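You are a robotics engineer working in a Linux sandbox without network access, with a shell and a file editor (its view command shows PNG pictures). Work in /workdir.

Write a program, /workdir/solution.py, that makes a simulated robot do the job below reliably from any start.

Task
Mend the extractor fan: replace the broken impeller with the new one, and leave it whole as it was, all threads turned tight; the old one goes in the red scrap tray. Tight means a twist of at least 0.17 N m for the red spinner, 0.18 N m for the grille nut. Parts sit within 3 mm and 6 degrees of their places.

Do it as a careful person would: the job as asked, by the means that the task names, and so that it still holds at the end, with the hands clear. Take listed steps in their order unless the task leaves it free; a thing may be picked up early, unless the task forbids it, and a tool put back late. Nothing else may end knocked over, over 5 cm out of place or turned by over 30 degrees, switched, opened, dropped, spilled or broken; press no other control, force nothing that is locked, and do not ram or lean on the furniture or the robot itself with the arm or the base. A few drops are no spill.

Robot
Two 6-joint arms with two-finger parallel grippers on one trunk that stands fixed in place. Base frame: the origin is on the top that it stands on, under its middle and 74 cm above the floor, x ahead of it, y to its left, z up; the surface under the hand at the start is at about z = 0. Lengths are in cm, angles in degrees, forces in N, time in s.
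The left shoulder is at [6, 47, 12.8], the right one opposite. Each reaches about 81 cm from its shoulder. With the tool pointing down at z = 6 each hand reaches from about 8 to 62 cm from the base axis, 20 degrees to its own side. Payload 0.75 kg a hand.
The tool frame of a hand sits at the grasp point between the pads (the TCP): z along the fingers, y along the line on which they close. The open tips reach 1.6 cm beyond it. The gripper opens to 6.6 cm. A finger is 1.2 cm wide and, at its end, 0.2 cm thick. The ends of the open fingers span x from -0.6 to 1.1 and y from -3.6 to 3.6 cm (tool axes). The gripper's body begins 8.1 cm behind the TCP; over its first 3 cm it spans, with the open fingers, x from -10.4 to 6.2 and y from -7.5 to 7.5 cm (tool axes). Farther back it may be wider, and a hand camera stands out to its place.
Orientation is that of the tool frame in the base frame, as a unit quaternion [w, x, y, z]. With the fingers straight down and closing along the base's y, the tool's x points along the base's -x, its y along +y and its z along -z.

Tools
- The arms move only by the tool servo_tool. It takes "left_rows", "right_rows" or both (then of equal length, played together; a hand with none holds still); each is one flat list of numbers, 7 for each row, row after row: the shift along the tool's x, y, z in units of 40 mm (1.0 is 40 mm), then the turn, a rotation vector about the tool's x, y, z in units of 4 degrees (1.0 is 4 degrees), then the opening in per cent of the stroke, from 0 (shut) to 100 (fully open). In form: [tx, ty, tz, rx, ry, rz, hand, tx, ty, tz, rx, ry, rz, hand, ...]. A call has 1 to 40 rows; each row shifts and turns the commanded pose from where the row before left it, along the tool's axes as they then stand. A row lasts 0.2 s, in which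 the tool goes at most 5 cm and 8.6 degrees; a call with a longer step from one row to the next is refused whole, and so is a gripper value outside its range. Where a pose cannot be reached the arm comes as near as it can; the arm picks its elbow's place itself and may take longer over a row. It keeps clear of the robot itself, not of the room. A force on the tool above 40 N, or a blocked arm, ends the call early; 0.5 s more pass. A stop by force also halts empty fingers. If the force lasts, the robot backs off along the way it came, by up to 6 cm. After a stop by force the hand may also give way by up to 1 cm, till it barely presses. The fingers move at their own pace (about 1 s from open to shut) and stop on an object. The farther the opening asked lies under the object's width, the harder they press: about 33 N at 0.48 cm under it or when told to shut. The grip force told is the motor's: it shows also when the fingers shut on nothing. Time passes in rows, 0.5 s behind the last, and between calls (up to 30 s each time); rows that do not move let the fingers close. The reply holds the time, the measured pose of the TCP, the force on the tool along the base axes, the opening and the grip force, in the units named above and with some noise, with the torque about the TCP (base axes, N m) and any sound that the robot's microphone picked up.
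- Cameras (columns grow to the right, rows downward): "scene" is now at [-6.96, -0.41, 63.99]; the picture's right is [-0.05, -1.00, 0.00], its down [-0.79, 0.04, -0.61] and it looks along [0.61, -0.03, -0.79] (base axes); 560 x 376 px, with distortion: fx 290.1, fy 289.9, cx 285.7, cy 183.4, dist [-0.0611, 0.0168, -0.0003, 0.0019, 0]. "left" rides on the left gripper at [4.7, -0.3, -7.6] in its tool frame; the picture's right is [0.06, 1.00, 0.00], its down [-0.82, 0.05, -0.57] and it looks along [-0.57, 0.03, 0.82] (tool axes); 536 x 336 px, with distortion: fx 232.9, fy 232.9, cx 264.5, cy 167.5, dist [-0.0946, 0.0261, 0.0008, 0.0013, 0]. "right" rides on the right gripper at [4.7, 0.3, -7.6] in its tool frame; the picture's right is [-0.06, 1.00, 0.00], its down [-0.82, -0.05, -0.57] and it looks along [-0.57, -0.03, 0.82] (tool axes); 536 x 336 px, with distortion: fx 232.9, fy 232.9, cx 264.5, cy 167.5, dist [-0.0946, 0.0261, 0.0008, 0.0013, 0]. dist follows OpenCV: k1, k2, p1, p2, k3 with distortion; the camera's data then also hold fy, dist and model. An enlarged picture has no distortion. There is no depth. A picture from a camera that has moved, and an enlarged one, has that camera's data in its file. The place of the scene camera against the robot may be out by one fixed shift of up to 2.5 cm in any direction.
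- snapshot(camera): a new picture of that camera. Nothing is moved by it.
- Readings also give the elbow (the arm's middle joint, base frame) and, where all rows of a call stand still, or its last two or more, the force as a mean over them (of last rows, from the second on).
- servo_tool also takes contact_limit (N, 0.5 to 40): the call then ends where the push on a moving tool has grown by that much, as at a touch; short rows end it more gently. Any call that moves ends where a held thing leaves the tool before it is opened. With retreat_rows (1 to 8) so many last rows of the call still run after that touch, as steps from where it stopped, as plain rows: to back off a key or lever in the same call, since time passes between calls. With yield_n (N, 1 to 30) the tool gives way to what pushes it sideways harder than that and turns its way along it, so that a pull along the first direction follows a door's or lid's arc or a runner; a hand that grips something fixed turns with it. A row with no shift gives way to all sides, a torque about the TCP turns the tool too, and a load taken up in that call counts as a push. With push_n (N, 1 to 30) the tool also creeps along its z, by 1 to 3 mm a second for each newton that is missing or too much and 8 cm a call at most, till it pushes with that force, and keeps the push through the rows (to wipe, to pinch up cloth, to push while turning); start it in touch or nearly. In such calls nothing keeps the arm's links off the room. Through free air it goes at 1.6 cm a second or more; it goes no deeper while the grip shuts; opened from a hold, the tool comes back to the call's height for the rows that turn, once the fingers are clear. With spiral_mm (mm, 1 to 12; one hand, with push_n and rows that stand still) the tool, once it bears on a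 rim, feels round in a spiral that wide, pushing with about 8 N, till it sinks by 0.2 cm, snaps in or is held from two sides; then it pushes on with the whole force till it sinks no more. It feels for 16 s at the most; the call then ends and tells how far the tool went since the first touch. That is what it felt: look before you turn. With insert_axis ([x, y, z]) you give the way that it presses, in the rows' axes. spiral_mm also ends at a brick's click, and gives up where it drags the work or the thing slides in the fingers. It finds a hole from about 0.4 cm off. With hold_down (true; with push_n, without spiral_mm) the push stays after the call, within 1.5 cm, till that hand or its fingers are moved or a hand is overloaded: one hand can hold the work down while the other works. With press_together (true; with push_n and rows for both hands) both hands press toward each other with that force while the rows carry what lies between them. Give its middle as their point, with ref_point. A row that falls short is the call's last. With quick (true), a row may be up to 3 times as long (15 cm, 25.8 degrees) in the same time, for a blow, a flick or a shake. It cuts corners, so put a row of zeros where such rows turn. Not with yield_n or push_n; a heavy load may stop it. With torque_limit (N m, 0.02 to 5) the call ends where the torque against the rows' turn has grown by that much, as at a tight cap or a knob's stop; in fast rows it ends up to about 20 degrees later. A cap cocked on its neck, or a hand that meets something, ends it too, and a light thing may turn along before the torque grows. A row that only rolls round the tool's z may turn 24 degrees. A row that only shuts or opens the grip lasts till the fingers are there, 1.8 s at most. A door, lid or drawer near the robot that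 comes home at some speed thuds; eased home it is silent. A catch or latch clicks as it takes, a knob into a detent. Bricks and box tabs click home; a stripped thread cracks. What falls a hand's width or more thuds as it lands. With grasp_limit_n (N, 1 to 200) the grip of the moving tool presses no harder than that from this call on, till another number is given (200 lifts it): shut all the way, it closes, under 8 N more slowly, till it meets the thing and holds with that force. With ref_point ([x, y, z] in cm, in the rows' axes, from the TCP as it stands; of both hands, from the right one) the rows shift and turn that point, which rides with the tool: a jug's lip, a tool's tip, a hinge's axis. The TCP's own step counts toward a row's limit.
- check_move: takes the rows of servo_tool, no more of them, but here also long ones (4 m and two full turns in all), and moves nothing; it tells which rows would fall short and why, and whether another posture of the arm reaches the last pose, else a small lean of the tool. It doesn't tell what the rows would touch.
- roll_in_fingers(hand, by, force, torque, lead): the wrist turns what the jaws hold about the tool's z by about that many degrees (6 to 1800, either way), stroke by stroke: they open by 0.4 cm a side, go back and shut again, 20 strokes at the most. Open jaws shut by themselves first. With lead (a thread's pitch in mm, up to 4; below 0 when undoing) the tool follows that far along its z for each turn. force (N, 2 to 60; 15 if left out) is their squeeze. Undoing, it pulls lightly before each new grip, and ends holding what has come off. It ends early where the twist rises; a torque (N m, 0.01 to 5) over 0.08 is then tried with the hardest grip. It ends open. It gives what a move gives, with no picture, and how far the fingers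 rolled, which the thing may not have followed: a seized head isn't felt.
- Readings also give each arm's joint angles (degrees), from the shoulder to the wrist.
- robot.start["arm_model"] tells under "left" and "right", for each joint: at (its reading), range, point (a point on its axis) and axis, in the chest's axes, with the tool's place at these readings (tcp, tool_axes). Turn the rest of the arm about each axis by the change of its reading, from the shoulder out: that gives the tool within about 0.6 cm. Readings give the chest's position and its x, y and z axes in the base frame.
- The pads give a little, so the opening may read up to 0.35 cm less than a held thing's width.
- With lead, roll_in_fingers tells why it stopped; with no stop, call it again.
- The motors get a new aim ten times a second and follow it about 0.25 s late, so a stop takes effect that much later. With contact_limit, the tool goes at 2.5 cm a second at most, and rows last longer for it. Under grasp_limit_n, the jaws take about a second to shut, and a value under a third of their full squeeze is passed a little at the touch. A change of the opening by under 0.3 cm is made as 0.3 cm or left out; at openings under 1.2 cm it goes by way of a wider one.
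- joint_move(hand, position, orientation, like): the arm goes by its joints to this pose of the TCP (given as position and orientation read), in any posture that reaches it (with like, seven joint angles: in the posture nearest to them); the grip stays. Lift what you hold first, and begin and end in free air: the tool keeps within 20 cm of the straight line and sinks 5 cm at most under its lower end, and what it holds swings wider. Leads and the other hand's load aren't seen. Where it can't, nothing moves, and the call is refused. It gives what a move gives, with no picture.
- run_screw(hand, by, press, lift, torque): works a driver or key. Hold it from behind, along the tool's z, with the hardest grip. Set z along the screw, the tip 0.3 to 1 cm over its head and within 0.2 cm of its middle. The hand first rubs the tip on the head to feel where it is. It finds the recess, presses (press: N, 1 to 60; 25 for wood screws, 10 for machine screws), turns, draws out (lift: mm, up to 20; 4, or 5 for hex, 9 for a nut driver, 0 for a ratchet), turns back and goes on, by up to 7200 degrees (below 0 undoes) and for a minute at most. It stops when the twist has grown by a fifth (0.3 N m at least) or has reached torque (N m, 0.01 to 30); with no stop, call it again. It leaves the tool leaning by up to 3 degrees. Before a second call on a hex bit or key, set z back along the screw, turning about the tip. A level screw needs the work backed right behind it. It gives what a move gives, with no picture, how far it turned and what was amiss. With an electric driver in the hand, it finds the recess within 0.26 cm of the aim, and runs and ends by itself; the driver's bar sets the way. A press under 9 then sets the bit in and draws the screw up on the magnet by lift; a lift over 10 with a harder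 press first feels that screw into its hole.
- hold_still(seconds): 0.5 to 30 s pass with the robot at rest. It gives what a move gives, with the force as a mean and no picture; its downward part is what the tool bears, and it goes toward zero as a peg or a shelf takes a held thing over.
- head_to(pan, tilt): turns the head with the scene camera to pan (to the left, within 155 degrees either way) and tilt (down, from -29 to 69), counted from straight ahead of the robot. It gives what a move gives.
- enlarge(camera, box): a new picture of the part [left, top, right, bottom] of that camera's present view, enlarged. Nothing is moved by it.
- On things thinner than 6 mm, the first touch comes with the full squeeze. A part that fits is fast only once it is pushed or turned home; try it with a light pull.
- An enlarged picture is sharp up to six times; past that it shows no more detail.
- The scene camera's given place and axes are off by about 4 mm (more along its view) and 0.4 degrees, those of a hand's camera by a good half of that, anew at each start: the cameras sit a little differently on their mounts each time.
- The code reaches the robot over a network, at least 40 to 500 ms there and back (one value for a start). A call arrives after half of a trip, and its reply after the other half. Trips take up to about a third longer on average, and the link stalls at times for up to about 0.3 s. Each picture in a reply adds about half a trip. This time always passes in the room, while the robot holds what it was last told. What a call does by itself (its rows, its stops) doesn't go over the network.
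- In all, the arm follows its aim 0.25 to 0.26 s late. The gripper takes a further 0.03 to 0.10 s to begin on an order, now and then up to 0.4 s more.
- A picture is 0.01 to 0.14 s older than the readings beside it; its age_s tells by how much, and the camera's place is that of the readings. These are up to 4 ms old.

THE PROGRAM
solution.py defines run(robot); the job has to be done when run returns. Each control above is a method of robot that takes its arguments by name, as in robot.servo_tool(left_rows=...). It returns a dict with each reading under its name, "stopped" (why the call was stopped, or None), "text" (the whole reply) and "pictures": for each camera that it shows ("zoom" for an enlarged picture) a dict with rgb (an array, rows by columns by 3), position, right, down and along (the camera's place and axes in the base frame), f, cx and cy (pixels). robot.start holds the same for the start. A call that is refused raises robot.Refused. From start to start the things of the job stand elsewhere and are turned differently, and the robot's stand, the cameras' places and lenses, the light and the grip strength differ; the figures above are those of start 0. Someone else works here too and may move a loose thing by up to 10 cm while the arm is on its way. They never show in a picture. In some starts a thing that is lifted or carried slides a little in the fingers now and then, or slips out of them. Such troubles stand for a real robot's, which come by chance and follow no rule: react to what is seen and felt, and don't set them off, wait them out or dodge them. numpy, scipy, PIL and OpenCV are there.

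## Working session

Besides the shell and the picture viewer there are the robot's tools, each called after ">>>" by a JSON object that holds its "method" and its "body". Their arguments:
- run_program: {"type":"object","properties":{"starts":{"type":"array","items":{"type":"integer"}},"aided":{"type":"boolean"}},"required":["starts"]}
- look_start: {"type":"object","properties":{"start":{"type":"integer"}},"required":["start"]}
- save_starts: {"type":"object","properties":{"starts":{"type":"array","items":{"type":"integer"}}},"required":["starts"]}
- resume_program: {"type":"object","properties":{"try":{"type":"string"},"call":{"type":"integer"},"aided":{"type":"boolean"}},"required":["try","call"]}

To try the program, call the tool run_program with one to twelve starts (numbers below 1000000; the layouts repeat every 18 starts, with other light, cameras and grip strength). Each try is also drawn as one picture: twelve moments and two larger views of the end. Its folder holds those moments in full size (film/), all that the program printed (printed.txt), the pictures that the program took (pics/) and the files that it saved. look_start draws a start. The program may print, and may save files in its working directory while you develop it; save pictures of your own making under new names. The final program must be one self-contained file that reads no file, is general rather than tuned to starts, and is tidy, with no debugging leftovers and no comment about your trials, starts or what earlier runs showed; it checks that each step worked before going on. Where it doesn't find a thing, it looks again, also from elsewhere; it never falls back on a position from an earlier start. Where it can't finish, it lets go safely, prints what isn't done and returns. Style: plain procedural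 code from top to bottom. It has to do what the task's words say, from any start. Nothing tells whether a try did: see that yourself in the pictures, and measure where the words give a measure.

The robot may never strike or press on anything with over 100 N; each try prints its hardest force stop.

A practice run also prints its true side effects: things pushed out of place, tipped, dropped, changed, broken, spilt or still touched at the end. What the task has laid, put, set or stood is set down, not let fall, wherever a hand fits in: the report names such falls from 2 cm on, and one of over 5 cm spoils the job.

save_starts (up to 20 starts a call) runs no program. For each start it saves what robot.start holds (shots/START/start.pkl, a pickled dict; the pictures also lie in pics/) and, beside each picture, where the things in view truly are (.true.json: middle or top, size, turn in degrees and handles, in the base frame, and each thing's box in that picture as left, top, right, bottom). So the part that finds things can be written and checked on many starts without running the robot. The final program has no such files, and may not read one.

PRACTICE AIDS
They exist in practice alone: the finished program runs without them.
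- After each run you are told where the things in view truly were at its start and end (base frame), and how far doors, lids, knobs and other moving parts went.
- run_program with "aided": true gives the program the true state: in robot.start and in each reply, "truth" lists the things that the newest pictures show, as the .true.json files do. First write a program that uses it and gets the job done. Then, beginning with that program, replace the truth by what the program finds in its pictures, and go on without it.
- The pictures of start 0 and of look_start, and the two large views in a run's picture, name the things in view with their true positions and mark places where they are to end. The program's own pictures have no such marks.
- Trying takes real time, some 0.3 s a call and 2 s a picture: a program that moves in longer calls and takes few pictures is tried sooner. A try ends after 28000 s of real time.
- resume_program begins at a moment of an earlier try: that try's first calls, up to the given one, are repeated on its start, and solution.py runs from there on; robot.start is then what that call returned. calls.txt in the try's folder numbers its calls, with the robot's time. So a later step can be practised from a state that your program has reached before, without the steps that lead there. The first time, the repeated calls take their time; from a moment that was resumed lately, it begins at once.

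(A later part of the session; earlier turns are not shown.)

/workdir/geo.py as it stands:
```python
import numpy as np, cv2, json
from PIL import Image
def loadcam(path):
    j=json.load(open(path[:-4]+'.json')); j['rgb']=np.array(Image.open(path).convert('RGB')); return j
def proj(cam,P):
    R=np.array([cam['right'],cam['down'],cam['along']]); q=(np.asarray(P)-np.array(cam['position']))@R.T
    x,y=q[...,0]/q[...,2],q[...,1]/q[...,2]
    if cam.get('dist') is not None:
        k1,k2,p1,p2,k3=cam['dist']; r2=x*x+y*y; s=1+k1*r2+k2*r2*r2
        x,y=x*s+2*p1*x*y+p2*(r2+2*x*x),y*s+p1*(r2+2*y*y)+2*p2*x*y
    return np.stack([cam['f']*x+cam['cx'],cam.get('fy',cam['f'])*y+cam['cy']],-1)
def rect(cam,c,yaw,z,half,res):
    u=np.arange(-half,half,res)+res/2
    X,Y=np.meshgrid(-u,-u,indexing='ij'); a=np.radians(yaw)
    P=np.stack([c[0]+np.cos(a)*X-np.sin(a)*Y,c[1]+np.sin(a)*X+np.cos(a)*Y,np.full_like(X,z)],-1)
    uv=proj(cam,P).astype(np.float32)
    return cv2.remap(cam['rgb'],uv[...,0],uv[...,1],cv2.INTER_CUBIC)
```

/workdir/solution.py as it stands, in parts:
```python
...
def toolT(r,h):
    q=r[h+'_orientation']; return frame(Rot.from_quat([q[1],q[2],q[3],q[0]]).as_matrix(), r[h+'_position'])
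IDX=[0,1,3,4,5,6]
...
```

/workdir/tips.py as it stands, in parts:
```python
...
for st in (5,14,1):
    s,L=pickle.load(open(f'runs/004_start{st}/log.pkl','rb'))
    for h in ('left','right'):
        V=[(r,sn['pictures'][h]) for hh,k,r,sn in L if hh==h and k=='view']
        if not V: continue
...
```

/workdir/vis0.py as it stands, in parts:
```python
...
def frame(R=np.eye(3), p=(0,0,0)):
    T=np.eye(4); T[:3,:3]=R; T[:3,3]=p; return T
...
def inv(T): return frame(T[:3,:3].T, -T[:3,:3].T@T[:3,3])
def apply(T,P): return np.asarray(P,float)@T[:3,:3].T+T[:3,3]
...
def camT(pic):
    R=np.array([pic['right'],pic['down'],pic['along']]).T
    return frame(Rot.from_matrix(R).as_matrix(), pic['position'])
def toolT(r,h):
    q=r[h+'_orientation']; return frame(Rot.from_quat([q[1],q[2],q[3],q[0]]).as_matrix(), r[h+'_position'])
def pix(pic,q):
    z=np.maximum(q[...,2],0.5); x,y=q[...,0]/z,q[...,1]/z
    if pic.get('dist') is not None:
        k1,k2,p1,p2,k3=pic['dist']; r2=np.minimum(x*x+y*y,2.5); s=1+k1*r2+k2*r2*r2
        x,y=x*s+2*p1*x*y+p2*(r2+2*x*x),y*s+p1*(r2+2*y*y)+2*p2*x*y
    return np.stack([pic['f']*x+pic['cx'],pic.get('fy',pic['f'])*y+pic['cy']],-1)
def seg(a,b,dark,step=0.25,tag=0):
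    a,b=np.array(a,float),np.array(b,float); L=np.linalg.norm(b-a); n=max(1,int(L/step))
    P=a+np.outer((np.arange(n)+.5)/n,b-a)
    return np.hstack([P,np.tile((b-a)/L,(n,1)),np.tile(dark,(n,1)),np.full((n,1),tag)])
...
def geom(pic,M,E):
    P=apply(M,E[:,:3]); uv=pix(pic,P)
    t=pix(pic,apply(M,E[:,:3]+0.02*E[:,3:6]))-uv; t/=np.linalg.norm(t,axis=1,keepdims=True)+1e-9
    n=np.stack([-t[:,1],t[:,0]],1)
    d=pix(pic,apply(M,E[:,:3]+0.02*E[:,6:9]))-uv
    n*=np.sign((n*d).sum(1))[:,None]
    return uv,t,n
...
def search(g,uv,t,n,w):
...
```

View /workdir/tmp/a.png

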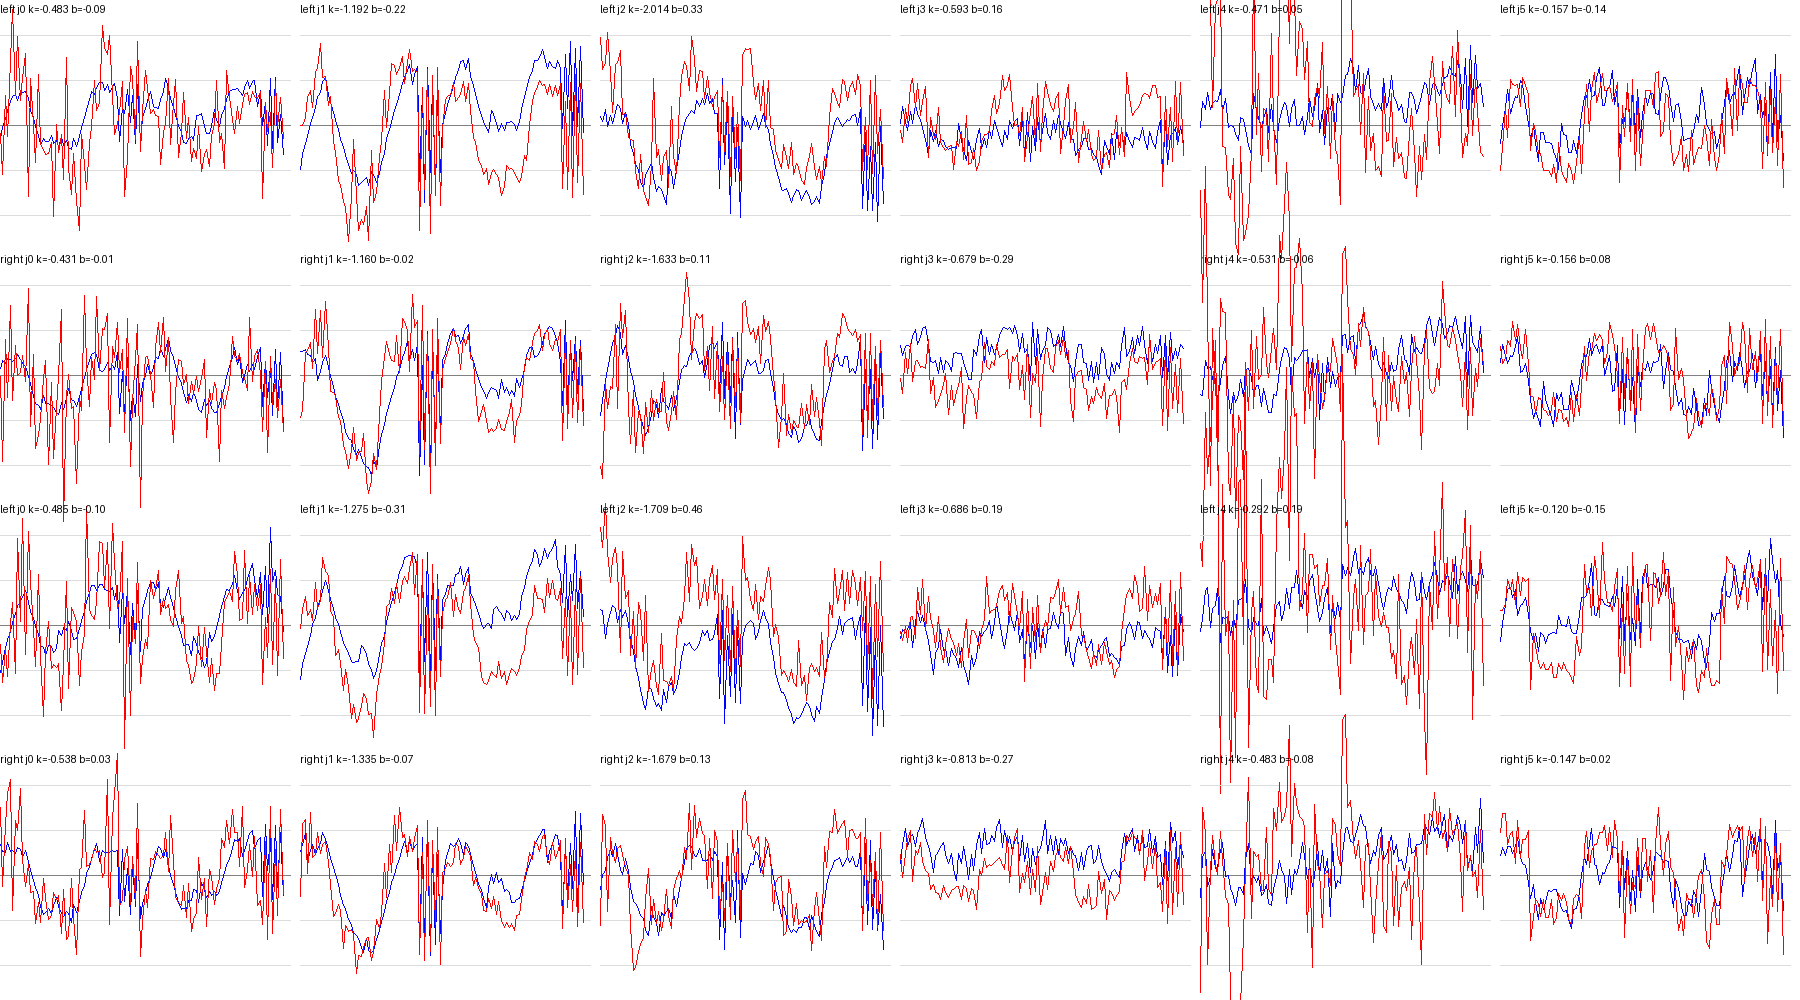

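```bash
cd /workdir
cat > tips2.py <<'EOF'
from vis0 import *
import pickle
from PIL import Image
from scipy.optimize import least_squares
np.set_printoptions(suppress=True,linewidth=200,precision=3)
cal={(5,'left'):[0.12,0.03,0.03,-0.3,0.02],(14,'left'):[-0.25,0.23,-0.13,0.03,0.05],(14,'right'):[0.01,-0.02,0.03,-0.09,-0.09],(1,'left'):[0.31,0.26,-0.13,0.14,0.02],(1,'right'):[0.12,0.07,0.09,-0.05,-0.01]}
sets=[]
for st in (5,14,1):
    s,L=pickle.load(open(f'runs/004_start{st}/log.pkl','rb'))
    for h in ('left','right'):
        V=[(r,sn['pictures'][h]) for hh,k,r,sn in L if hh==h and k=='view']
        if not V: continue
        Xs=[inv(toolT(r,h))@camT(p) for r,p in V]; X=frame(Rot.from_matrix([x[:3,:3] for x in Xs]).mean().as_matrix(),np.mean([x[:3,3] for x in Xs],0))
        g=np.percentile(np.array([p['rgb'].mean(2) for _,p in V]),70,axis=0).astype(np.float32)
        sets.append((V[0][1],cv2.GaussianBlur(g,(0,0),.6),X,cal[st,h]))
def model(p):
    xb,kb,xa,ka,ya,ko=p; E=[]
    for s in (1,-1):
        y=s*3.295
        E.append(seg([-0.25,y,1.6],[0.45,y,1.6],[0,s,0],0.051))
        E.append(seg([xb-kb*.3,y,1.3],[xb-kb*2,y,-.4],[1,0,0],0.1051)[:16] if 0 else np.hstack([np.linspace([xb-kb*.3,y,1.3],[xb-kb*2,y,-.4],16),np.tile(np.array([-kb,0,-1]),(16,1)),np.tile([1,0,0],(16,1)),np.ones((16,1))]))
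        a=np.array([xa,y+s*.2,1.6]); d=np.array([ka,s*ko,-1])
        E.append(np.hstack([np.linspace(a+.2*d,a+1.6*d,14),np.tile(d,(14,1)),np.tile([-1,0,0],(14,1)),np.full((14,1),2)]))
    return np.vstack(E)
p=np.array([-.45,.05,.6,.15,0,.35]); ts=np.array([[c[0],c[1],0] for *_,c in sets])
def pose(k,t):
    X,c=sets[k][2:]; return inv(frame(Rot.from_rotvec(np.radians(c[2:])).as_matrix(),t)@X)
for w in (7,6,4,3,2,2,2):
    obs=[]
    for k,(pic,g,X,c) in enumerate(sets):
        uv,t,n=geom(pic,pose(k,ts[k]),model(p)); d,s=search(g,uv,t,n,w); obs.append((uv+d[:,None]*n,n))
    def f(x):
        r=[]
        for k,(u,n) in enumerate(obs):
            t=x[6+3*k:9+3*k]; r+=[((pix(sets[k][0],apply(pose(k,t),model(x[:6])[:,:3]))-u)*n).sum(1)*3,(t[:2]-sets[k][3][:2])/.05]
        return np.hstack(r+[x[4:5],(x[5:6]-.35)*10])
    x=least_squares(f,np.r_[p,ts.ravel()],loss='soft_l1').x; p=x[:6]; ts=x[6:].reshape(-1,3)
print(p); print(np.hstack([ts,[s[3][:2] for s in sets]])); print(np.std(f(x))/3)
from geo import rect,loadcam
ims=[]
for st in (16,9,12,4):
    c=loadcam(f'shots/{st}/pics/000_scene.png'); im=rect(c,[25,0],0,0.3,55,0.125)[160:-100].copy()
    for x in range(-10,61,10): cv2.line(im,(0,int((80-x)*8)-160),(880,int((80-x)*8)-160),(255,255,0),1); cv2.putText(im,str(x),(0,int((80-x)*8)-162),0,.5,(255,255,0))
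    for y in range(-50,51,10): cv2.line(im,(int((55-y)*8),0),(int((55-y)*8),880),(255,255,0),1); cv2.putText(im,str(y),(int((55-y)*8),615),0,.5,(255,255,0))
    ims.append(im)
Image.fromarray(np.vstack([np.hstack(ims[:2]),np.hstack(ims[2:])])).resize((1400,986)).save('tmp/a.png')
EOF
python3 tips2.py
```

```text
[-0.181  0.167  0.811  0.188  0.     0.468]
[[ 0.134  0.043  0.128  0.12   0.03 ]
 [-0.275  0.265  0.565 -0.25   0.23 ]
 [ 0.017 -0.044  0.426  0.01  -0.02 ]
 [ 0.324  0.276 -0.49   0.31   0.26 ]
 [ 0.109  0.018  0.076  0.12   0.07 ]]
0.18898074523085892
```

View /workdir/tmp/a.png

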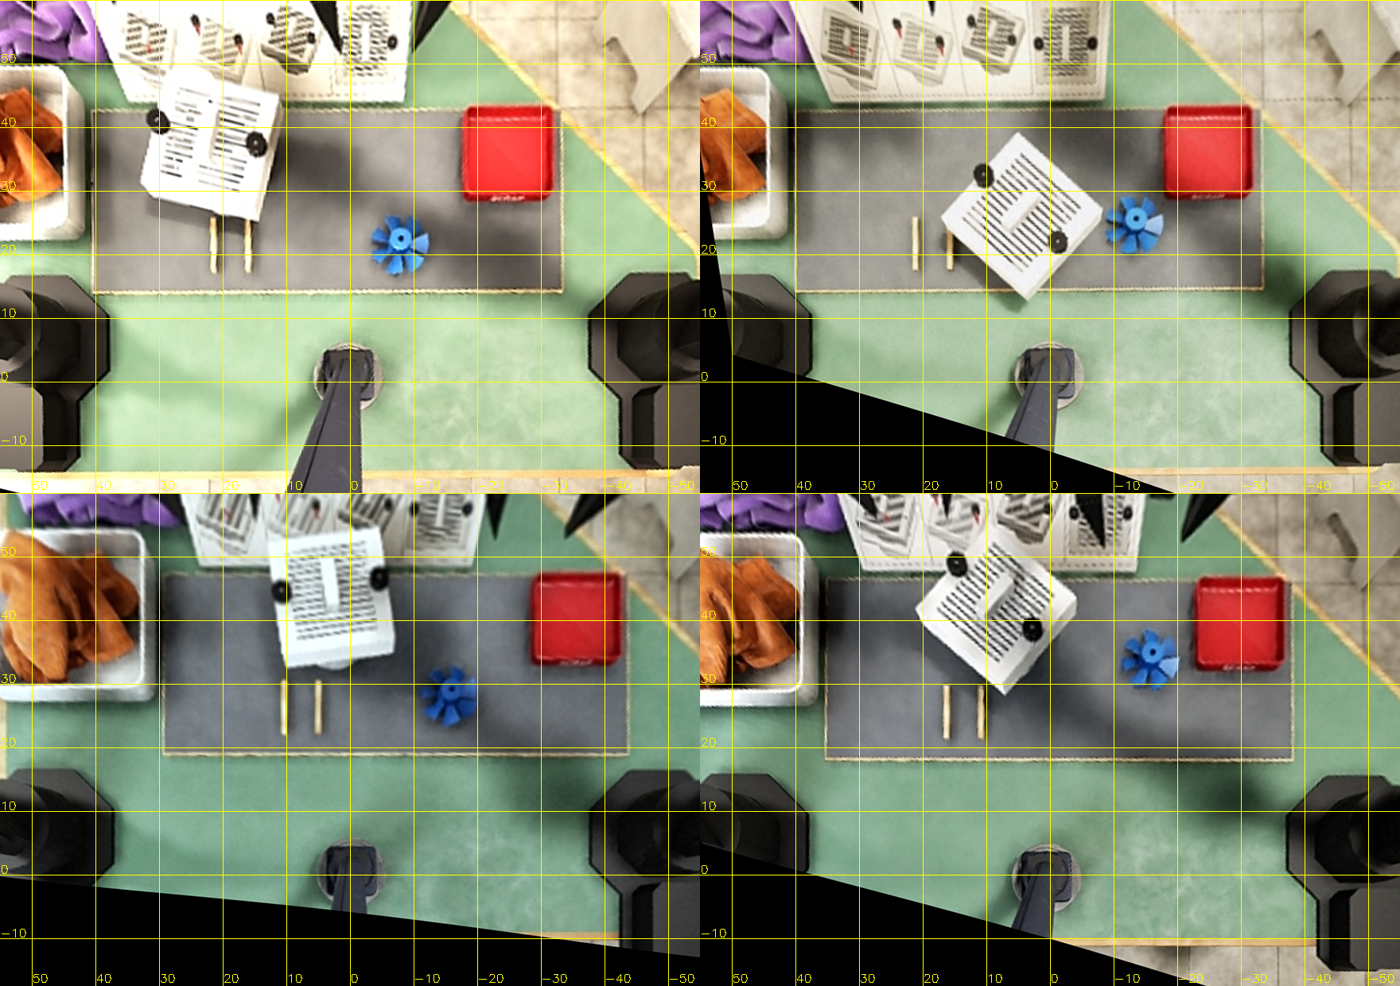

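```bash
cd /workdir; sed -e 's/1\.6\],\[0.45,y,1.6\]/1.5],[0.45,y,1.5]/; s/y,1\.3\]/y,1.2]/g; s/y,-\.4\]/y,-.5]/g; s/y+s\*\.2,1\.6/y+s*.2,1.5/; s/seg(\[-0.25,y/seg([0.0,y/; s/\[0.45,y,1.5\]/[0.55,y,1.5]/' tips2.py | head -43 | grep -v -E "geo import|^ims|^for st in \(16" > tips3.py; python3 tips3.py 2>&1 | head -7
mkdir -p parts dev
cat > parts/a_head.py <<'EOF'
"""Replaces the extractor fan's impeller.  Lengths are in cm, angles in degrees."""
from types import SimpleNamespace

import cv2
import numpy as np
from scipy.spatial.transform import Rotation

HANDS = ('left', 'right')
SIDE = {'left': 1, 'right': -1}
OTHER = {'left': 'right', 'right': 'left'}
JOINTS = [0, 1, 3, 4, 5, 6]           # the entries of a joint list that are real joints
STROKE = 6.6                          # full opening of a gripper
TIP = 1.5                             # the finger tips beyond the TCP
WRIST = 20.0                          # the wrist's middle behind the TCP
REACH = 59.3                          # shoulder to wrist, short of a stretched arm
STICTION = np.array([0.32, 0.5, 0.45, 0.15, 0.15, 0.3])     # how far a joint rests behind its command
STIFFNESS = np.array([0.5, 1.25, 1.7, 0.7, 0.5, 0.15])      # N m per degree

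S = SimpleNamespace()                 # all that is known about the robot and the work


class Trouble(Exception):
    """A step could not be done."""


# ---------------------------------------------------------------- poses

def rot(vector):
    return cv2.Rodrigues(np.radians(np.asarray(vector, float)))[0]


def rotvec(R):
    return np.degrees(Rotation.from_matrix(R).as_rotvec())


def frame(p=(0, 0, 0), R=None):
    T = np.eye(4)
    T[:3, 3] = p
    if R is not None:
        T[:3, :3] = R
    return T


def level(x, y, z, yaw):
    return frame((x, y, z), rot([0, 0, yaw]))


def twist(v):
    return frame(v[:3], rot(v[3:]))


def untwist(T):
    return np.r_[T[:3, 3], rotvec(T[:3, :3])]


def inv(T):
    return frame(-T[:3, :3].T @ T[:3, 3], T[:3, :3].T)


def apply(T, points):
    return np.asarray(points, float) @ T[:3, :3].T + T[:3, 3]


def miss(goal, T):
    """Shift and turn from T to goal, in the base axes."""
    return np.r_[goal[:3, 3] - T[:3, 3], rotvec(goal[:3, :3] @ T[:3, :3].T)]


def yaw_of(T):
    """Heading of a level thing, or of a hand that points down."""
    return np.degrees(np.arctan2(-T[0, 1], T[1, 1]))


def tilt_of(T):
    return np.degrees(np.arccos(min(1.0, abs(T[2, 2]))))


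def wrap(angle, period=360.0):
    return (angle + period / 2) % period - period / 2


def down(p, yaw):
    """The tool at p with the fingers straight down."""
    return frame(p, rot([0, 0, yaw]) @ np.diag([-1.0, 1.0, -1.0]))


def raised(T, dz):
    return frame((0, 0, dz)) @ T


def unit(v):
    return np.asarray(v, float) / np.linalg.norm(v)


def jacobian(function, size, step=0.01):
    base = function(np.zeros(size))
    return np.stack([(function(e * step) - base) / step for e in np.eye(size)], -1)

EOF
cat > parts/b_arm.py <<'EOF'

# ---------------------------------------------------------------- the arms

def forward(hand, q):
    """Tool pose and Jacobian at these joint angles."""
    arm = S.arm[hand]
    T, axes, points = np.eye(4), [], []
    for axis, point, angle in zip(arm.axes, arm.points, q - arm.zero):
        axes.append(T[:3, :3] @ axis)
        points.append(apply(T, point))
        R = rot(axis * angle)
        T = T @ frame(point - R @ point, R)
    T = T @ arm.tool
    return T, np.vstack([np.radians(np.cross(axes, T[:3, 3] - points)).T, np.transpose(axes)])


def inverse(hand, goal, q):
    """Joint angles near q that put the tool at goal, or None."""
    for _ in range(40):
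        T, J = forward(hand, q)
        error = miss(goal, T)
        if np.abs(error).max() < 1e-3:
            return q
        step = np.linalg.solve(J.T @ J + 1e-6 * np.eye(6), J.T @ error)
        q = q + step / max(1.0, np.abs(step).max() / 15)
    return None


def stretch(hand, T):
    return np.linalg.norm(T[:3, 3] - WRIST * T[:3, 2] - S.arm[hand].points[1])


def posture(hand, goal):
    """True joint angles for a true tool pose, or None if the arm can't take it."""
    arm = S.arm[hand]
    if stretch(hand, goal) > REACH:
        return None
    towards = goal[:3, 3] - WRIST * goal[:3, 2] - arm.points[1]
    q = np.array([-SIDE[hand] * np.degrees(np.arctan2(towards[1], towards[0])), 10, 90, 0, 80, 0.0])
    T = forward(hand, q)[0]
    q[5] = np.sign(forward(hand, q)[1][3:, 5] @ T[:3, 2]) * rotvec(T[:3, :3].T @ goal[:3, :3])[2]
    q = inverse(hand, goal, q)
    if q is None:
        return None
    q[5] = wrap(q[5] - offsets(hand)[5]) + offsets(hand)[5]
    read = q - offsets(hand)
    return q if np.all(read > arm.limits[:, 0] + 3) and np.all(read < arm.limits[:, 1] - 3) else None


def offsets(hand):
    """True minus read joint angles, as calibrated."""
    return S.x[SLOT[hand]][:6]


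def tool(hand):
    """Where the tool truly is."""
    return forward(hand, S.arm[hand].q + offsets(hand))[0]


def gap(hand):
    return S.now[hand + '_finger_gap']


def note(reply):
    """Takes in a reply's readings; the pose refines the coarsely rounded joint angles."""
    S.now = reply
    for hand in HANDS:
        w, x, y, z = reply[hand + '_orientation']
        read = frame(reply[hand + '_position'], Rotation.from_quat([x, y, z, w]).as_matrix())
        q = np.array(reply[hand + '_joint angles'])[JOINTS]
        T, J = forward(hand, q)
        weight = 1 / np.array([0.012] * 3 + [0.06] * 3)
        A = np.vstack([J * weight[:, None], np.eye(6) / 0.035])
        S.arm[hand].q = q + np.linalg.lstsq(A, np.r_[miss(read, T) * weight, np.zeros(6)], rcond=None)[0]
    return reply


def anchor(hand):
    """After a stop the command lies where the arm is."""
    arm = S.arm[hand]
    arm.command = arm.q.copy()
    arm.ahead, arm.behind = STICTION.copy(), -STICTION


def setup_arms(start):
    S.arm = {}
    chest = np.array(start['chest position'])
    for hand in HANDS:
        model = start['arm_model'][hand]
        R = Rotation.from_matrix(np.transpose(model['tool_axes'])).as_matrix()
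        S.arm[hand] = SimpleNamespace(
            axes=[unit(model['axis'][j]) for j in JOINTS], points=np.array(model['point'])[JOINTS] + chest,
            zero=np.array(model['at'])[JOINTS], limits=np.array(model['range'])[JOINTS],
            tool=frame(model['tcp'] + chest, R), opening=STROKE, held=None)
    note(start)
    for hand in HANDS:
        anchor(hand)


def play(hand, commands, opening=None, **options):
    """Sends joint commands as rows.  False if the call was cut short."""
    arm = S.arm[hand]
    if opening is not None:
        arm.opening = float(np.clip(opening, 0, STROKE))
    steps, q = [], arm.command
    for goal in commands:
        step = untwist(inv(forward(hand, q)[0]) @ forward(hand, goal)[0])
        rolling = np.abs((goal - q)[:5]).max() < 1e-9
        parts = int(max(np.linalg.norm(step[:3]) / 4.5, np.linalg.norm(step[3:]) / (23 if rolling else 8))) + 1
        steps += [q + (goal - q) * (k + 1) / parts for k in range(parts)]
        q = goal
    for first in range(0, len(steps), 40):
        rows, T = [], forward(hand, arm.command)[0]
        for q in steps[first:first + 40]:
            following = forward(hand, q)[0]
            rows += [round(float(v), 6) for v in untwist(inv(T) @ following) / 4] + [100 * arm.opening / STROKE]
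            T = following
        reply = note(S.robot.servo_tool(**{hand + '_rows': rows}, **options))
        arm.command = q.copy()
        if reply['stopped'] or 'out of reach' in reply['text']:
            anchor(hand)
            return False
    return True


def follow(hand, path, opening=None, **options):
    """Runs through read joint angles, leading each joint by the lag that its friction causes."""
    arm = S.arm[hand]
    before, last, way, commands = arm.q, arm.q, np.zeros(6), []
    for q in path:
        moving = np.abs(q - last) > 0.03
        way, last = np.where(moving, np.sign(q - last), way), np.where(moving, q, last)
        commands.append(q + np.where(way > 0, arm.ahead, np.where(way < 0, arm.behind, (arm.ahead + arm.behind) / 2)))
    if not play(hand, commands + commands[-1:], opening, **options):
        return False
    lag = arm.command - arm.q
    wanted = np.where(way > 0, arm.ahead, arm.behind)
    change = np.clip(lag - wanted, -0.4, 0.4) * np.abs(way)
    far = np.abs(path[-1] - before) > 3
    arm.ahead = arm.ahead + change * np.where(way > 0, 0.85, 0.5 * far)
    arm.behind = arm.behind + change * np.where(way < 0, 0.85, 0.5 * far)
    middle = (arm.ahead + arm.behind) / 2
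    half = np.clip((arm.ahead - arm.behind) / 2, 0.4 * STICTION, 2.0 * STICTION)
    arm.ahead, arm.behind = middle + half, middle - half
    return True


def line(hand, goal, start=None, step=2.5):
    """Read joint angles along a straight line to a true pose."""
    first = S.arm[hand].q + offsets(hand) if start is None else start + offsets(hand)
    last = posture(hand, goal)
    if last is None:
        raise Trouble('the %s hand cannot reach %s' % (hand, np.round(goal[:3, 3])))
    p = forward(hand, first)[0][:3, 3]
    count = int(max(np.linalg.norm(goal[:3, 3] - p) / step, np.abs(last - first).max() / 7)) + 1
    path = []
    for share in (np.arange(count) + 1) / count:
        q = first + (last - first) * share
        on_line = inverse(hand, frame(p + (goal[:3, 3] - p) * share, forward(hand, q)[0][:3, :3]), q)
        path.append((q if on_line is None else on_line) - offsets(hand))
    return path


def move(hand, *goals, opening=None, step=2.5):
    path = []
    for goal in goals:
        path += line(hand, goal, path[-1] if path else None, step)
    if not follow(hand, path, opening):
        raise Trouble('the %s arm was stopped: %s' % (hand, S.now['stopped'] or 'out of reach'))


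def settle(hand, goal, within=0.05, height=0.12, tries=8):
    """Trims the pose in free air; the smallest errors are left to the wrist, which sticks least."""
    arm = S.arm[hand]
    weight = 1 / np.array([within, within, height, 0.5, 0.5, 0.35])
    for _ in range(tries):
        T, J = forward(hand, arm.q + offsets(hand))
        error = miss(goal, T)
        if np.abs(error * weight).max() < 1 and np.linalg.norm(error[:2]) < within:
            return True
        used = (np.abs(np.linalg.solve(J, error)) > [0.09, 0.12, 0.15, 0, 0, 0.1])
        step = np.zeros(6)
        step[used] = np.linalg.lstsq(J[:, used] * weight[:, None], error * weight, rcond=None)[0]
        follow(hand, [arm.q + step])
    return False


def relax(hand, opening=None, rows=2, **options):
    """Stands still with the command in the middle of the friction band; sets the opening."""
    arm = S.arm[hand]
    play(hand, [arm.q + (arm.ahead + arm.behind) / 2] * rows, opening, **options)

EOF
cat > parts/c_vision.py <<'EOF'

# ---------------------------------------------------------------- pictures and edge models

SLOT = {'left': slice(0, 12), 'right': slice(12, 24), 'scene': slice(24, 30), 'fan': slice(30, 33)}


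def camera_pose(view, x):
    """The true pose of a picture's camera for the calibration x."""
    own = x[SLOT[view.camera]]
    if view.camera == 'scene':
        return frame(own[:3]) @ view.read @ frame(R=rot(own[3:]))
    return forward(view.camera, view.q + own[:6])[0] @ twist(own[6:]) @ view.mount


def make_view(camera, picture):
    axes = np.transpose([picture['right'], picture['down'], picture['along']])
    view = SimpleNamespace(camera=camera, rgb=picture['rgb'], dist=picture.get('dist'),
                           read=frame(picture['position'], Rotation.from_matrix(axes).as_matrix()),
                           focal=np.array([picture['f'], picture.get('fy', picture['f'])]),
                           centre=np.array([picture['cx'], picture['cy']]))
    view.grey = cv2.GaussianBlur(view.rgb.astype(np.float32).mean(2), (0, 0), 0.6)
    view.hidden = np.zeros(view.grey.shape, bool)
    if camera != 'scene':
        view.q, view.gap = S.arm[camera].q.copy(), gap(camera)
        view.mount = inv(forward(camera, view.q)[0]) @ view.read
        hide(view, inv(twist(S.x[SLOT[camera]][6:]) @ view.mount), finger_hulls(view.gap))
    view.pose = camera_pose(view, S.x)
    return view


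def look(camera):
    if camera != 'scene':
        relax(camera, rows=1)
    return make_view(camera, S.robot.snapshot(camera=camera)['pictures'][camera])


def pixels(view, points):
    """Camera-frame points to pixels."""
    z = np.maximum(points[..., 2], 0.5)
    x, y = points[..., 0] / z, points[..., 1] / z
    if view.dist is not None:
        k1, k2, p1, p2, _ = view.dist
        r2 = np.minimum(x * x + y * y, 2.5)
        s = 1 + k1 * r2 + k2 * r2 * r2
        x, y = x * s + 2 * p1 * x * y + p2 * (r2 + 2 * x * x), y * s + p1 * (r2 + 2 * y * y) + 2 * p2 * x * y
    return np.stack([x, y], -1) * view.focal + view.centre


def project(view, points):
    return pixels(view, apply(inv(view.pose), points))


def sample(image, uv, how=cv2.INTER_LINEAR):
    uv = np.asarray(uv, np.float32)
    return cv2.remap(image, uv[..., 0], uv[..., 1], how, borderMode=cv2.BORDER_REPLICATE)


def finger_hulls(opening):
    """Generous outlines of the two fingers in the tool frame."""
    y = opening / 2
    return [np.array([[-0.35, y - 0.1, 1.7], [0.9, y - 0.1, 1.7], [0.9, y + 0.4, 1.7], [-0.35, y + 0.4, 1.7],
                      [-1.4, y - 0.1, -4], [1.7, y - 0.1, -4], [2.1, y + 3.4, -4], [-1.4, y + 3.4, -4],
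                      [0.9, y + 4.5, -3.3], [-1.8, y - 0.1, -7], [-1.8, y + 4.5, -7]]) * [1, side, 1]
            for side in (1, -1)]


def hide(view, M, hulls, margin=2):
    """Marks what these convex bodies cover; M takes them to the camera frame."""
    covered = np.zeros(view.grey.shape, np.uint8)
    for hull in hulls:
        cv2.fillConvexPoly(covered, cv2.convexHull(np.round(pixels(view, apply(M, hull))).astype(np.int32)), 1)
    view.hidden = view.hidden | (cv2.dilate(covered, np.ones((2 * margin + 1,) * 2, np.uint8)) > 0)


def visible(view, uv):
    rows, columns = view.hidden.shape
    at = np.clip(np.round(uv).astype(int), 0, [columns - 1, rows - 1])
    return np.all((uv > 3) & (uv < [columns - 4, rows - 4]), -1) & ~view.hidden[at[..., 1], at[..., 0]]


def straight(a, b, dark, step=0.25):
    """Edge samples: place, direction, and the side that is darker."""
    a, b = np.array(a, float), np.array(b, float)
    count = max(1, int(np.linalg.norm(b - a) / step))
    places = a + np.outer((np.arange(count) + 0.5) / count, b - a)
    return np.hstack([places, np.tile(np.r_[unit(b - a), dark], (count, 1))])


def edge_pixels(view, M, edges):
    uv = pixels(view, apply(M, edges[:, :3]))
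    along = pixels(view, apply(M, edges[:, :3] + 0.02 * edges[:, 3:6])) - uv
    along /= np.linalg.norm(along, axis=1, keepdims=True) + 1e-9
    across = along[:, ::-1] * [-1, 1]
    dark = pixels(view, apply(M, edges[:, :3] + 0.02 * edges[:, 6:9])) - uv
    return uv, along, across * np.where((across * dark).sum(1) < 0, -1, 1)[:, None]


def find_edges(image, uv, along, across, span):
    """Offset and strength of the best bright-to-dark step near each sample."""
    offset = np.arange(-span - 1, span + 1.01, 0.5)
    track = uv[:, None] + offset[:, None] * across[:, None]
    profile = sum(sample(image, track + k * along[:, None], cv2.INTER_CUBIC) for k in (-1, 0, 1)) / 3
    fall, offset = profile[:, :-2] - profile[:, 2:], offset[1:-1]
    peak = (fall[:, 1:-1] >= fall[:, :-2]) & (fall[:, 1:-1] >= fall[:, 2:])
    rated = (fall * np.exp(-0.5 * (offset / span) ** 2))[:, 1:-1]
    i, j = np.arange(len(uv)), np.argmax(np.where(peak, rated, -1e9), 1) + 1
    a, b, c = fall[i, j - 1], fall[i, j], fall[i, j + 1]
    return offset[j] + 0.25 * np.clip((a - c) / np.minimum(a - 2 * b + c, -1e-6), -1, 1), b * peak[i, j - 1]


def refine(view, M, model, spread, spans=(6, 4, 3, 2, 2), image=None, least=5.0):
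    """Fits a model's edges to the picture.  M is its pose in the camera frame, trusted to within spread."""
    image = view.grey if image is None else image
    prior, first = np.diag(1 / np.square(spread)), M
    for span in spans:
        edges = model(inv(M)[:3, 3])
        uv, along, across = edge_pixels(view, M, edges)
        seen = visible(view, uv)
        if seen.sum() < 12:
            return SimpleNamespace(M=first, share=0.0, count=0)
        edges, uv, along, across = edges[seen], uv[seen], along[seen], across[seen]
        offset, strength = find_edges(image, uv, along, across, span)
        found = strength > least
        J = jacobian(lambda v: (pixels(view, apply(M @ twist(v), edges[:, :3])) * across).sum(1), 6)
        drift, weight = untwist(inv(M) @ first), found * 1.0
        for _ in range(5):
            information = J.T @ (J * weight[:, None])
            step = np.linalg.solve(information + prior, J.T @ (weight * offset) + prior @ drift)
            weight = found / (1 + ((offset - J @ step) / (span / 5)) ** 2)
        M = M @ twist(step)
    good = found & (np.abs(offset - J @ step) < 0.8)
    return SimpleNamespace(M=M, share=good.mean(), count=int(good.sum()), information=information, uv=uv, good=good)


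def search(view, M, model, spread, middle, span, turns=(0,), scales=(1,), image=None, least=5.0, keep=10):
    """As refine, from a pose that may be span pixels off."""
    blurred = cv2.GaussianBlur(view.grey if image is None else image, (0, 0), 2)
    slope = np.dstack([cv2.Sobel(blurred, -1, 1, 0), cv2.Sobel(blurred, -1, 0, 1)]) / 8
    slope *= (~view.hidden / (np.linalg.norm(slope, axis=2) + 0.6 * least))[..., None]
    slope[[0, -1]] = slope[:, [0, -1]] = 0
    shifts = np.mgrid[-span:span + 1:3, -span:span + 1:3].reshape(2, -1).T
    guesses = []
    for turn in turns:
        for scale in scales:
            guess = frame(apply(M, middle) * (scale - 1)) @ M @ level(0, 0, 0, turn)
            uv, _, across = edge_pixels(view, guess, model(inv(guess)[:3, 3]))
            votes = -(sample(slope.astype(np.float32), uv + shifts[:, None]) * across).sum((1, 2))
            for k in np.argsort(-votes)[:2]:
                shift = shifts[k] * apply(guess, middle)[2] / view.focal
                guesses.append((votes[k], frame(np.r_[shift, 0]) @ guess))
    guesses.sort(key=lambda guess: -guess[0])
    fits = [refine(view, guess, model, spread, (8, 6, 4, 3, 2, 2), image, least) for _, guess in guesses[:keep]]
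    return max(fits, key=lambda fit: fit.share ** 2 * fit.count ** 0.5)

EOF
cat > parts/d_calib.py <<'EOF'

# ---------------------------------------------------------------- the fan as the reference for both arms

def outline_edges(eye, top):
    """The square's silhouette: its upper edge, or its lower one where the side shows."""
    edges = []
    for side in (1, -1):
        z = top if side * eye[0] < 7.5 else 6.8
        edges.append(straight([7.5 * side, -7.3, z], [7.5 * side, 7.3, z], [side, 0, 0]))
        z = top if side * eye[1] < 7.5 else 6.8
        edges += [straight([a, 7.5 * side, z], [b, 7.5 * side, z], [0, side, 0]) for a, b in ((-7.3, -2.5), (2.5, 7.3))]
    return edges


def grille_edges(eye):
    edges = outline_edges(eye, 9.6)
    for x in 0.9356 * np.arange(-6, 7):
        away = 1 if eye[0] < x else -1
        edges += [straight([x - 0.155 * away, 2 * side, 9.59], [x - 0.155 * away, 5 * side, 9.59], [away, 0, 0], 0.5)
                  for side in (1, -1)]
    return np.vstack(edges)


def finger_edges(opening):
    edges = []
    for side in (1, -1):
        y = side * opening / 2
        edges += [straight([0, y, TIP], [0.6, y, TIP], [0, side, 0], 0.05),
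                  straight([-0.175, y, 1.2], [-0.46, y, -0.5], [1, 0, 0], 0.1),
                  straight([0.895, y + 0.29 * side, 1.3], [1.16, y + 0.95 * side, -0.1], [-1, 0, 0], 0.1)]
    return np.vstack(edges)


def fan(x=None):
    """The fan's pose: its origin lies on the table under its middle, its studs along y."""
    px, py, yaw = (S.x if x is None else x)[SLOT['fan']]
    return level(px, py, 0, yaw)


def setup_calibration():
    """Joint offsets and camera mount of each arm, the scene camera's shift and turn, the fan's place."""
    arm = [2.0, 1.0, 1.0, 3.0, 3.0, 3.0, 0.3, 0.3, 0.4, 0.25, 0.25, 0.25]
    S.x = np.zeros(33)
    S.P = np.diag(np.square(arm + arm + [1.3, 1.3, 1.3, 0.4, 0.4, 0.4] + [50, 50, 90]))


def absorb(residual, noise):
    """Iterated Kalman update; residual(x) is zero for a calibration that explains a measurement."""
    x = S.x
    for _ in range(3):
        H = jacobian(lambda v: residual(x + v), len(x))
        gain = S.P @ H.T @ np.linalg.inv(H @ S.P @ H.T + noise)
        x = S.x - gain @ (residual(x) + H @ (S.x - x))
    S.x, S.P = x, S.P - gain @ H @ S.P
    S.P = (S.P + S.P.T) / 2


def absorb_fan(view, fit):
    noise = np.linalg.inv(fit.information * 2 + 1e-3 * np.eye(6))
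    lever = jacobian(lambda v: untwist(inv(fit.M) @ twist(v) @ fit.M), 6)
    noise += lever @ np.diag(np.square([0.04] * 3 + [0.08] * 3)) @ lever.T
    absorb(lambda x: untwist(inv(fit.M) @ inv(camera_pose(view, x)) @ fan(x)), noise)
    view.pose = camera_pose(view, S.x)


def loosen_fan(shift=1.0, turn=8.0):
    """The fan stands loose: after a touch its place has to be measured anew."""
    S.P[SLOT['fan'], SLOT['fan']] += np.diag(np.square([shift, shift, turn]))


def absorb_fingers(hand, views):
    """The open fingers, seen against changing backgrounds, tell how the camera sits on the hand."""
    view = SimpleNamespace(**vars(views[-1]))
    view.grey = np.percentile([v.grey for v in views], 75, axis=0).astype(np.float32)
    view.hidden = np.zeros_like(view.hidden)
    mount = twist(np.mean([untwist(inv(view.mount) @ v.mount) for v in views], 0))
    mount = view.mount @ mount
    guess = inv(twist(S.x[SLOT[hand]][6:]) @ mount)
    fit = refine(view, guess, lambda eye: finger_edges(view.gap), [1, 1, 1, 0.01, 0.01, 0.01], (12, 9, 6, 4, 3, 2, 2))
    if fit.share < 0.7:
        return False
    tips = [0.3, 0, TIP]
    absorb(lambda x: apply(inv(twist(x[SLOT[hand]][6:]) @ mount), tips) - apply(fit.M, tips), 0.03 ** 2 * np.eye(3))
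    return True

EOF
cat > dev/harness.py <<'EOF'


# ================= dev harness
import pickle, os, zlib, time as _time, traceback
np.set_printoptions(suppress=True, linewidth=200, precision=2)
class Rec:
    def __init__(s, robot): s.r = robot; s.start = robot.start; s.Refused = robot.Refused; s.n = 0; s.log = open('calls.pkl', 'wb'); s.txt = open('mycalls.txt', 'w'); s.truth = robot.start.get('truth')
    def __getattr__(s, name):
        def f(**k):
            r = getattr(s.r, name)(**k); s.n += 1
            if r.get('truth'): s.truth = r['truth']
            pickle.dump((s.n, name, k, {a: b for a, b in r.items() if a != 'pictures'}), s.log); s.log.flush()
            extra = [l for l in r['text'].split('\n') if l and not l.startswith(('left_', 'right_', 'chest', 'head', 'clock', 'left joints', 'right joints', 'taken'))]
            print(s.n, name, r.get('clock'), {a: (len(b) // 7 if 'rows' in a else b) for a, b in k.items()}, r['stopped'], extra, file=s.txt, flush=True)
            s.extra = extra
            return r
        return f
def checkpoint(name):
    d = {k: v for k, v in vars(S).items() if k != 'robot'}
    pickle.dump(d, open('ck_%s.pkl' % name, 'wb')); print('CK', name, S.robot.n, 't', S.now['clock'])
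def restore(path):
    vars(S).update(pickle.load(open(path, 'rb')))
_mv = make_view
def make_view(camera, picture):
    v = _mv(camera, picture)
    if hasattr(S, 'robot') and isinstance(S.robot, Rec):
        v.n = S.robot.n
        os.makedirs('views', exist_ok=True)
        d = {k: a for k, a in vars(v).items() if k not in ('grey',)}
        d['x'] = S.x.copy(); d['truth'] = S.robot.truth
        open('views/%04d_%s.pkz' % (v.n, camera), 'wb').write(zlib.compress(pickle.dumps(d), 1))
    return v
def truth(name, near=None):
    c = [o for o in S.robot.truth if name in o['name'] and 'centre' in o]
    if near is not None: c.sort(key=lambda o: np.linalg.norm(np.array(o['centre'][:2]) - near[:2]))
    return c[0] if c else None
def tell(*names):
    for o in S.robot.truth:
        if 'centre' in o and any(n in o['name'] for n in names): print('   T', o['name'], o['centre'], o['yaw'], o['tilt'], end=';')
    print()
def fm(h): return np.array(S.now[h + '_wrist_force']), np.array(S.now[h + '_moment'])
EOF
cat > mk.py <<'EOF'
import sys,glob
src=''.join(open(f).read() for f in sorted(glob.glob('parts/*.py')))
if len(sys.argv)>1:
    src+=open('dev/harness.py').read()+''.join('\n'+open(f).read() for f in sys.argv[1:])
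open('solution.py','w').write(src)
compile(src,'solution.py','exec')
EOF
```

```text
  File "/workdir/tips3.py", line 39
    c=loadcam(f'shots/{st}/pics/000_scene.png'); im=rect(c,[25,0],0,0.3,55,0.125)[160:-100].copy()
IndentationError: unexpected indent
```

```bash
cd /workdir; head -38 tips3.py > t && mv t tips3.py; python3 tips3.py 2>&1 | head -7
```

```text
[-0.179  0.167  0.809  0.187  0.     0.471]
[[ 0.133  0.044  0.024  0.12   0.03 ]
 [-0.275  0.265  0.458 -0.25   0.23 ]
 [ 0.016 -0.045  0.321  0.01  -0.02 ]
 [ 0.323  0.275 -0.595  0.31   0.26 ]
 [ 0.11   0.017 -0.032  0.12   0.07 ]]
0.17123309729837277
```

```bash
cd /workdir; sed -i 's/straight(\[-0.175, y, 1.2\], \[-0.46, y, -0.5\]/straight([-0.229, y, 1.2], [-0.513, y, -0.5]/; s/straight(\[0.895, y + 0.29 \* side, 1.3\], \[1.16, y + 0.95 \* side, -0.1\]/straight([0.846, y + 0.294 * side, 1.3], [1.108, y + 0.954 * side, -0.1]/' parts/d_calib.py
cat >> parts/d_calib.py <<'EOF'

def viewpoint(hand, target, yaw, distance, lean=0.0, aside=0.0):
    """A tool pose from which the hand's camera sees target above the finger tips; None if out of reach."""
    R = rot([0, 0, yaw]) @ rot([0, lean, 0]) @ down((0, 0, 0), 0)[:3, :3]
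    T = frame(target - R @ (np.array([4.7, aside, -7.6]) + distance * np.array([-0.31, 0, 0.95])), R)
    return T if posture(hand, T) is not None else None


def calibrate(hand):
    """Looks at the closed fan from several sides."""
    views = []
    for yaw, distance, lean, aside in ((0, 22, 0, 0), (0, 17, -8, 3), (-70, 20, 5, -2), (-35, 17, 12, 0),
                                       (35, 21, -5, 2), (70, 17, 0, -2)):
        T = viewpoint(hand, apply(fan(), [0, 0, 9.6]), yaw * SIDE[hand], distance, lean, aside)
        if T is None:
            continue
        move(hand, T, opening=STROKE)
        view = look(hand)
        fit = search(view, inv(view.pose) @ fan(), grille_edges, [3, 3, 3, 10, 10, 10], [0, 0, 9.6],
                     21 if views else 51, (-6, -3, 0, 3, 6), (0.92, 0.96, 1, 1.04, 1.08))
        print('cal', hand, yaw, fit.share, fit.count, untwist(inv(fan()) @ view.pose @ fit.M @ frame((0, 0, 9.6))))
        if fit.share > 0.8:
            absorb_fan(view, fit)
            views.append(view)
    print(absorb_fingers(hand, views), S.x[SLOT[hand]], S.x[SLOT['fan']])
EOF
cat > dev/e1.py <<'EOF'
def run(robot):
    S.robot = robot = Rec(robot)
    setup_calibration(); setup_arms(robot.start)
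    f = truth('housing')
    S.x[30:33] = f['centre'][:2] + [f['yaw'] + 90]
    move('right', down((25, -32, 25), 0))
    calibrate('left')
    checkpoint('cal')
    h = 'left'
    nut = apply(fan(), [0, 6.4, 9.6 + TIP + 0.25])
    move(h, down(nut + [0, 0, 4], 0), opening=4.2)
    n = S.robot.n; print(settle(h, down(nut + [0, 0, 3], 0)), S.robot.n - n, miss(down(nut + [0, 0, 3], 0), tool(h)))
    v = look(h); fit = refine(v, inv(v.pose) @ fan(), grille_edges, [1, 1, 1, 2, 2, 2]); print(fit.share, untwist(inv(fan()) @ v.pose @ fit.M @ frame((0, 0, 9.6))))
    move(h, down(nut, 0), step=0.5); print(miss(down(nut, 0), tool(h)))
    n = S.robot.n; print(settle(h, down(nut, 0)), S.robot.n - n, miss(down(nut, 0), tool(h)))
    v = look(h)
    checkpoint('nut')
    for k in range(6):
        r = note(robot.roll_in_fingers(hand=h, by=-360, lead=-0.8, force=20)); print(robot.extra, r['stopped'], gap(h), r['clock'], miss(down(nut, 0), tool(h)))
        robot.snapshot(camera=h); tell('housing', 'nut')
        if gap(h) < 2.8: break
EOF
python3 mk.py dev/e1.py
```

```text
(no output)
```

>>> {"method": "run_program", "body": {"starts": [14], "aided": true}}

```text
start 14: the program ran to its end; ended at 286 s after 37 calls; force stops 0; side effects: none; picture: runs/007_start14/film.png
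truly, at the start (base frame, cm): extractor fan housing middle [22.5, 0.6, 5.8], turned -74.0 degrees; new impeller middle [21.5, -15.0, 2.0], turned -90.0 degrees; dust filter middle [22.5, 0.6, 8.2], turned -74.0 degrees; fan grille middle [22.5, 0.6, 9.2], turned -74.0 degrees; grille nut middle [20.7, 6.7, 10.3], turned -74.0 degrees; grille nut middle [24.3, -5.5, 10.3], turned -74.0 degrees; red scrap tray top [31.9, -26.0, 1.1], turned -90.0 degrees; red scrap tray middle [31.9, -26.0, 1.8], turned -90.0 degrees; grey work board middle [26.1, 1.1, 0.8], turned -90.0 degrees; leaflet middle [52.5, 12.5, 13.3], turned -90.0 degrees
truly, at the end (base frame, cm): extractor fan housing middle [24.0, 3.0, 5.8], turned -40.0 degrees; new impeller middle [21.5, -15.0, 2.0], turned -90.0 degrees; dust filter middle [23.9, 3.1, 8.2], turned -39.0 degrees; fan grille middle [24.0, 3.0, 9.2], turned -40.0 degrees; grille nut middle [19.1, 7.0, 10.4], turned 151.0 degrees; grille nut middle [28.9, -1.1, 10.3], turned -40.0 degrees; red scrap tray top [31.9, -26.0, 1.1], turned -90.0 degrees; grey work board middle [26.1, 1.1, 0.8], turned -90.0 degrees; red scrap tray middle [31.9, -26.0, 1.8], turned -90.0 degrees; leaflet middle [52.5, 12.5, 13.3], turned -90.0 degrees
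cal left 0 1.0 268 [-1.4  -0.58 10.22 -1.9   2.87  2.99]
cal left 0 1.0 225 [-0.18  0.12  9.58  0.    0.11 -0.01]
cal left -70 0.9961685823754789 260 [ 0.09  0.33  9.67  0.11  0.31 -0.08]
cal left -35 0.9884169884169884 256 [ 0.04 -0.04  9.6   0.1  -0.17  0.1 ]
cal left 70 0.9960629921259843 253 [ 0.09  0.05  9.59  0.05 -0.04  0.07]
True [-0.04  0.34 -0.1  -3.    1.33 -2.54 -0.25  0.26  0.47 -0.13  0.07  0.03] [22.97  1.17 17.15]
CK cal 16 t 21.5
True 3 [-0.   -0.03 -0.01 -0.11  0.    0.12]
0.9939759036144579 [-0.01  0.05  9.53 -0.07 -0.21  0.07]
[-0.04  0.14 -0.23  0.32  0.04 -0.15]
True 6 [-0.   -0.02 -0.06 -0.01  0.02 -0.02]
CK nut 31 t 39.6
['fingers rolled: -164.0', 'strokes: 3'] None 6.57 115.8 [  0.27  -0.53   0.18  -0.75  -0.33 -89.03]
   T extractor fan housing [22.5, 0.8, 5.8] -71.0 0;   T grille nut [20.4, 6.8, 10.3] 94.0 0;   T grille nut [24.6, -5.3, 10.3] -71.0 0;
['fingers rolled: -319.0', 'strokes: 6', 'stopped: it turns too hard, or the strokes slip, at about 0.19 N m'] it turns too hard, or the strokes slip, at about 0.19 N m 6.53 219.2 [ -0.03  -0.15  -0.06   0.44  -0.33 -14.44]
   T extractor fan housing [22.2, 0.6, 5.8] -83.0 0;   T grille nut [21.5, 6.9, 10.4] 84.0 0;   T grille nut [23.0, -5.8, 10.3] -83.0 0;
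['fingers rolled: -151.0', 'strokes: 2', 'stopped: the grip shut on nothing'] the grip shut on nothing 0.0 286.0 [ -0.88  -0.38  -0.18   0.8   -0.55 -19.86]
   T extractor fan housing [24.0, 3.0, 5.8] -40.0 0;   T grille nut [19.1, 7.0, 10.4] 151.0 0;   T grille nut [28.9, -1.1, 10.3] -40.0 0;
```

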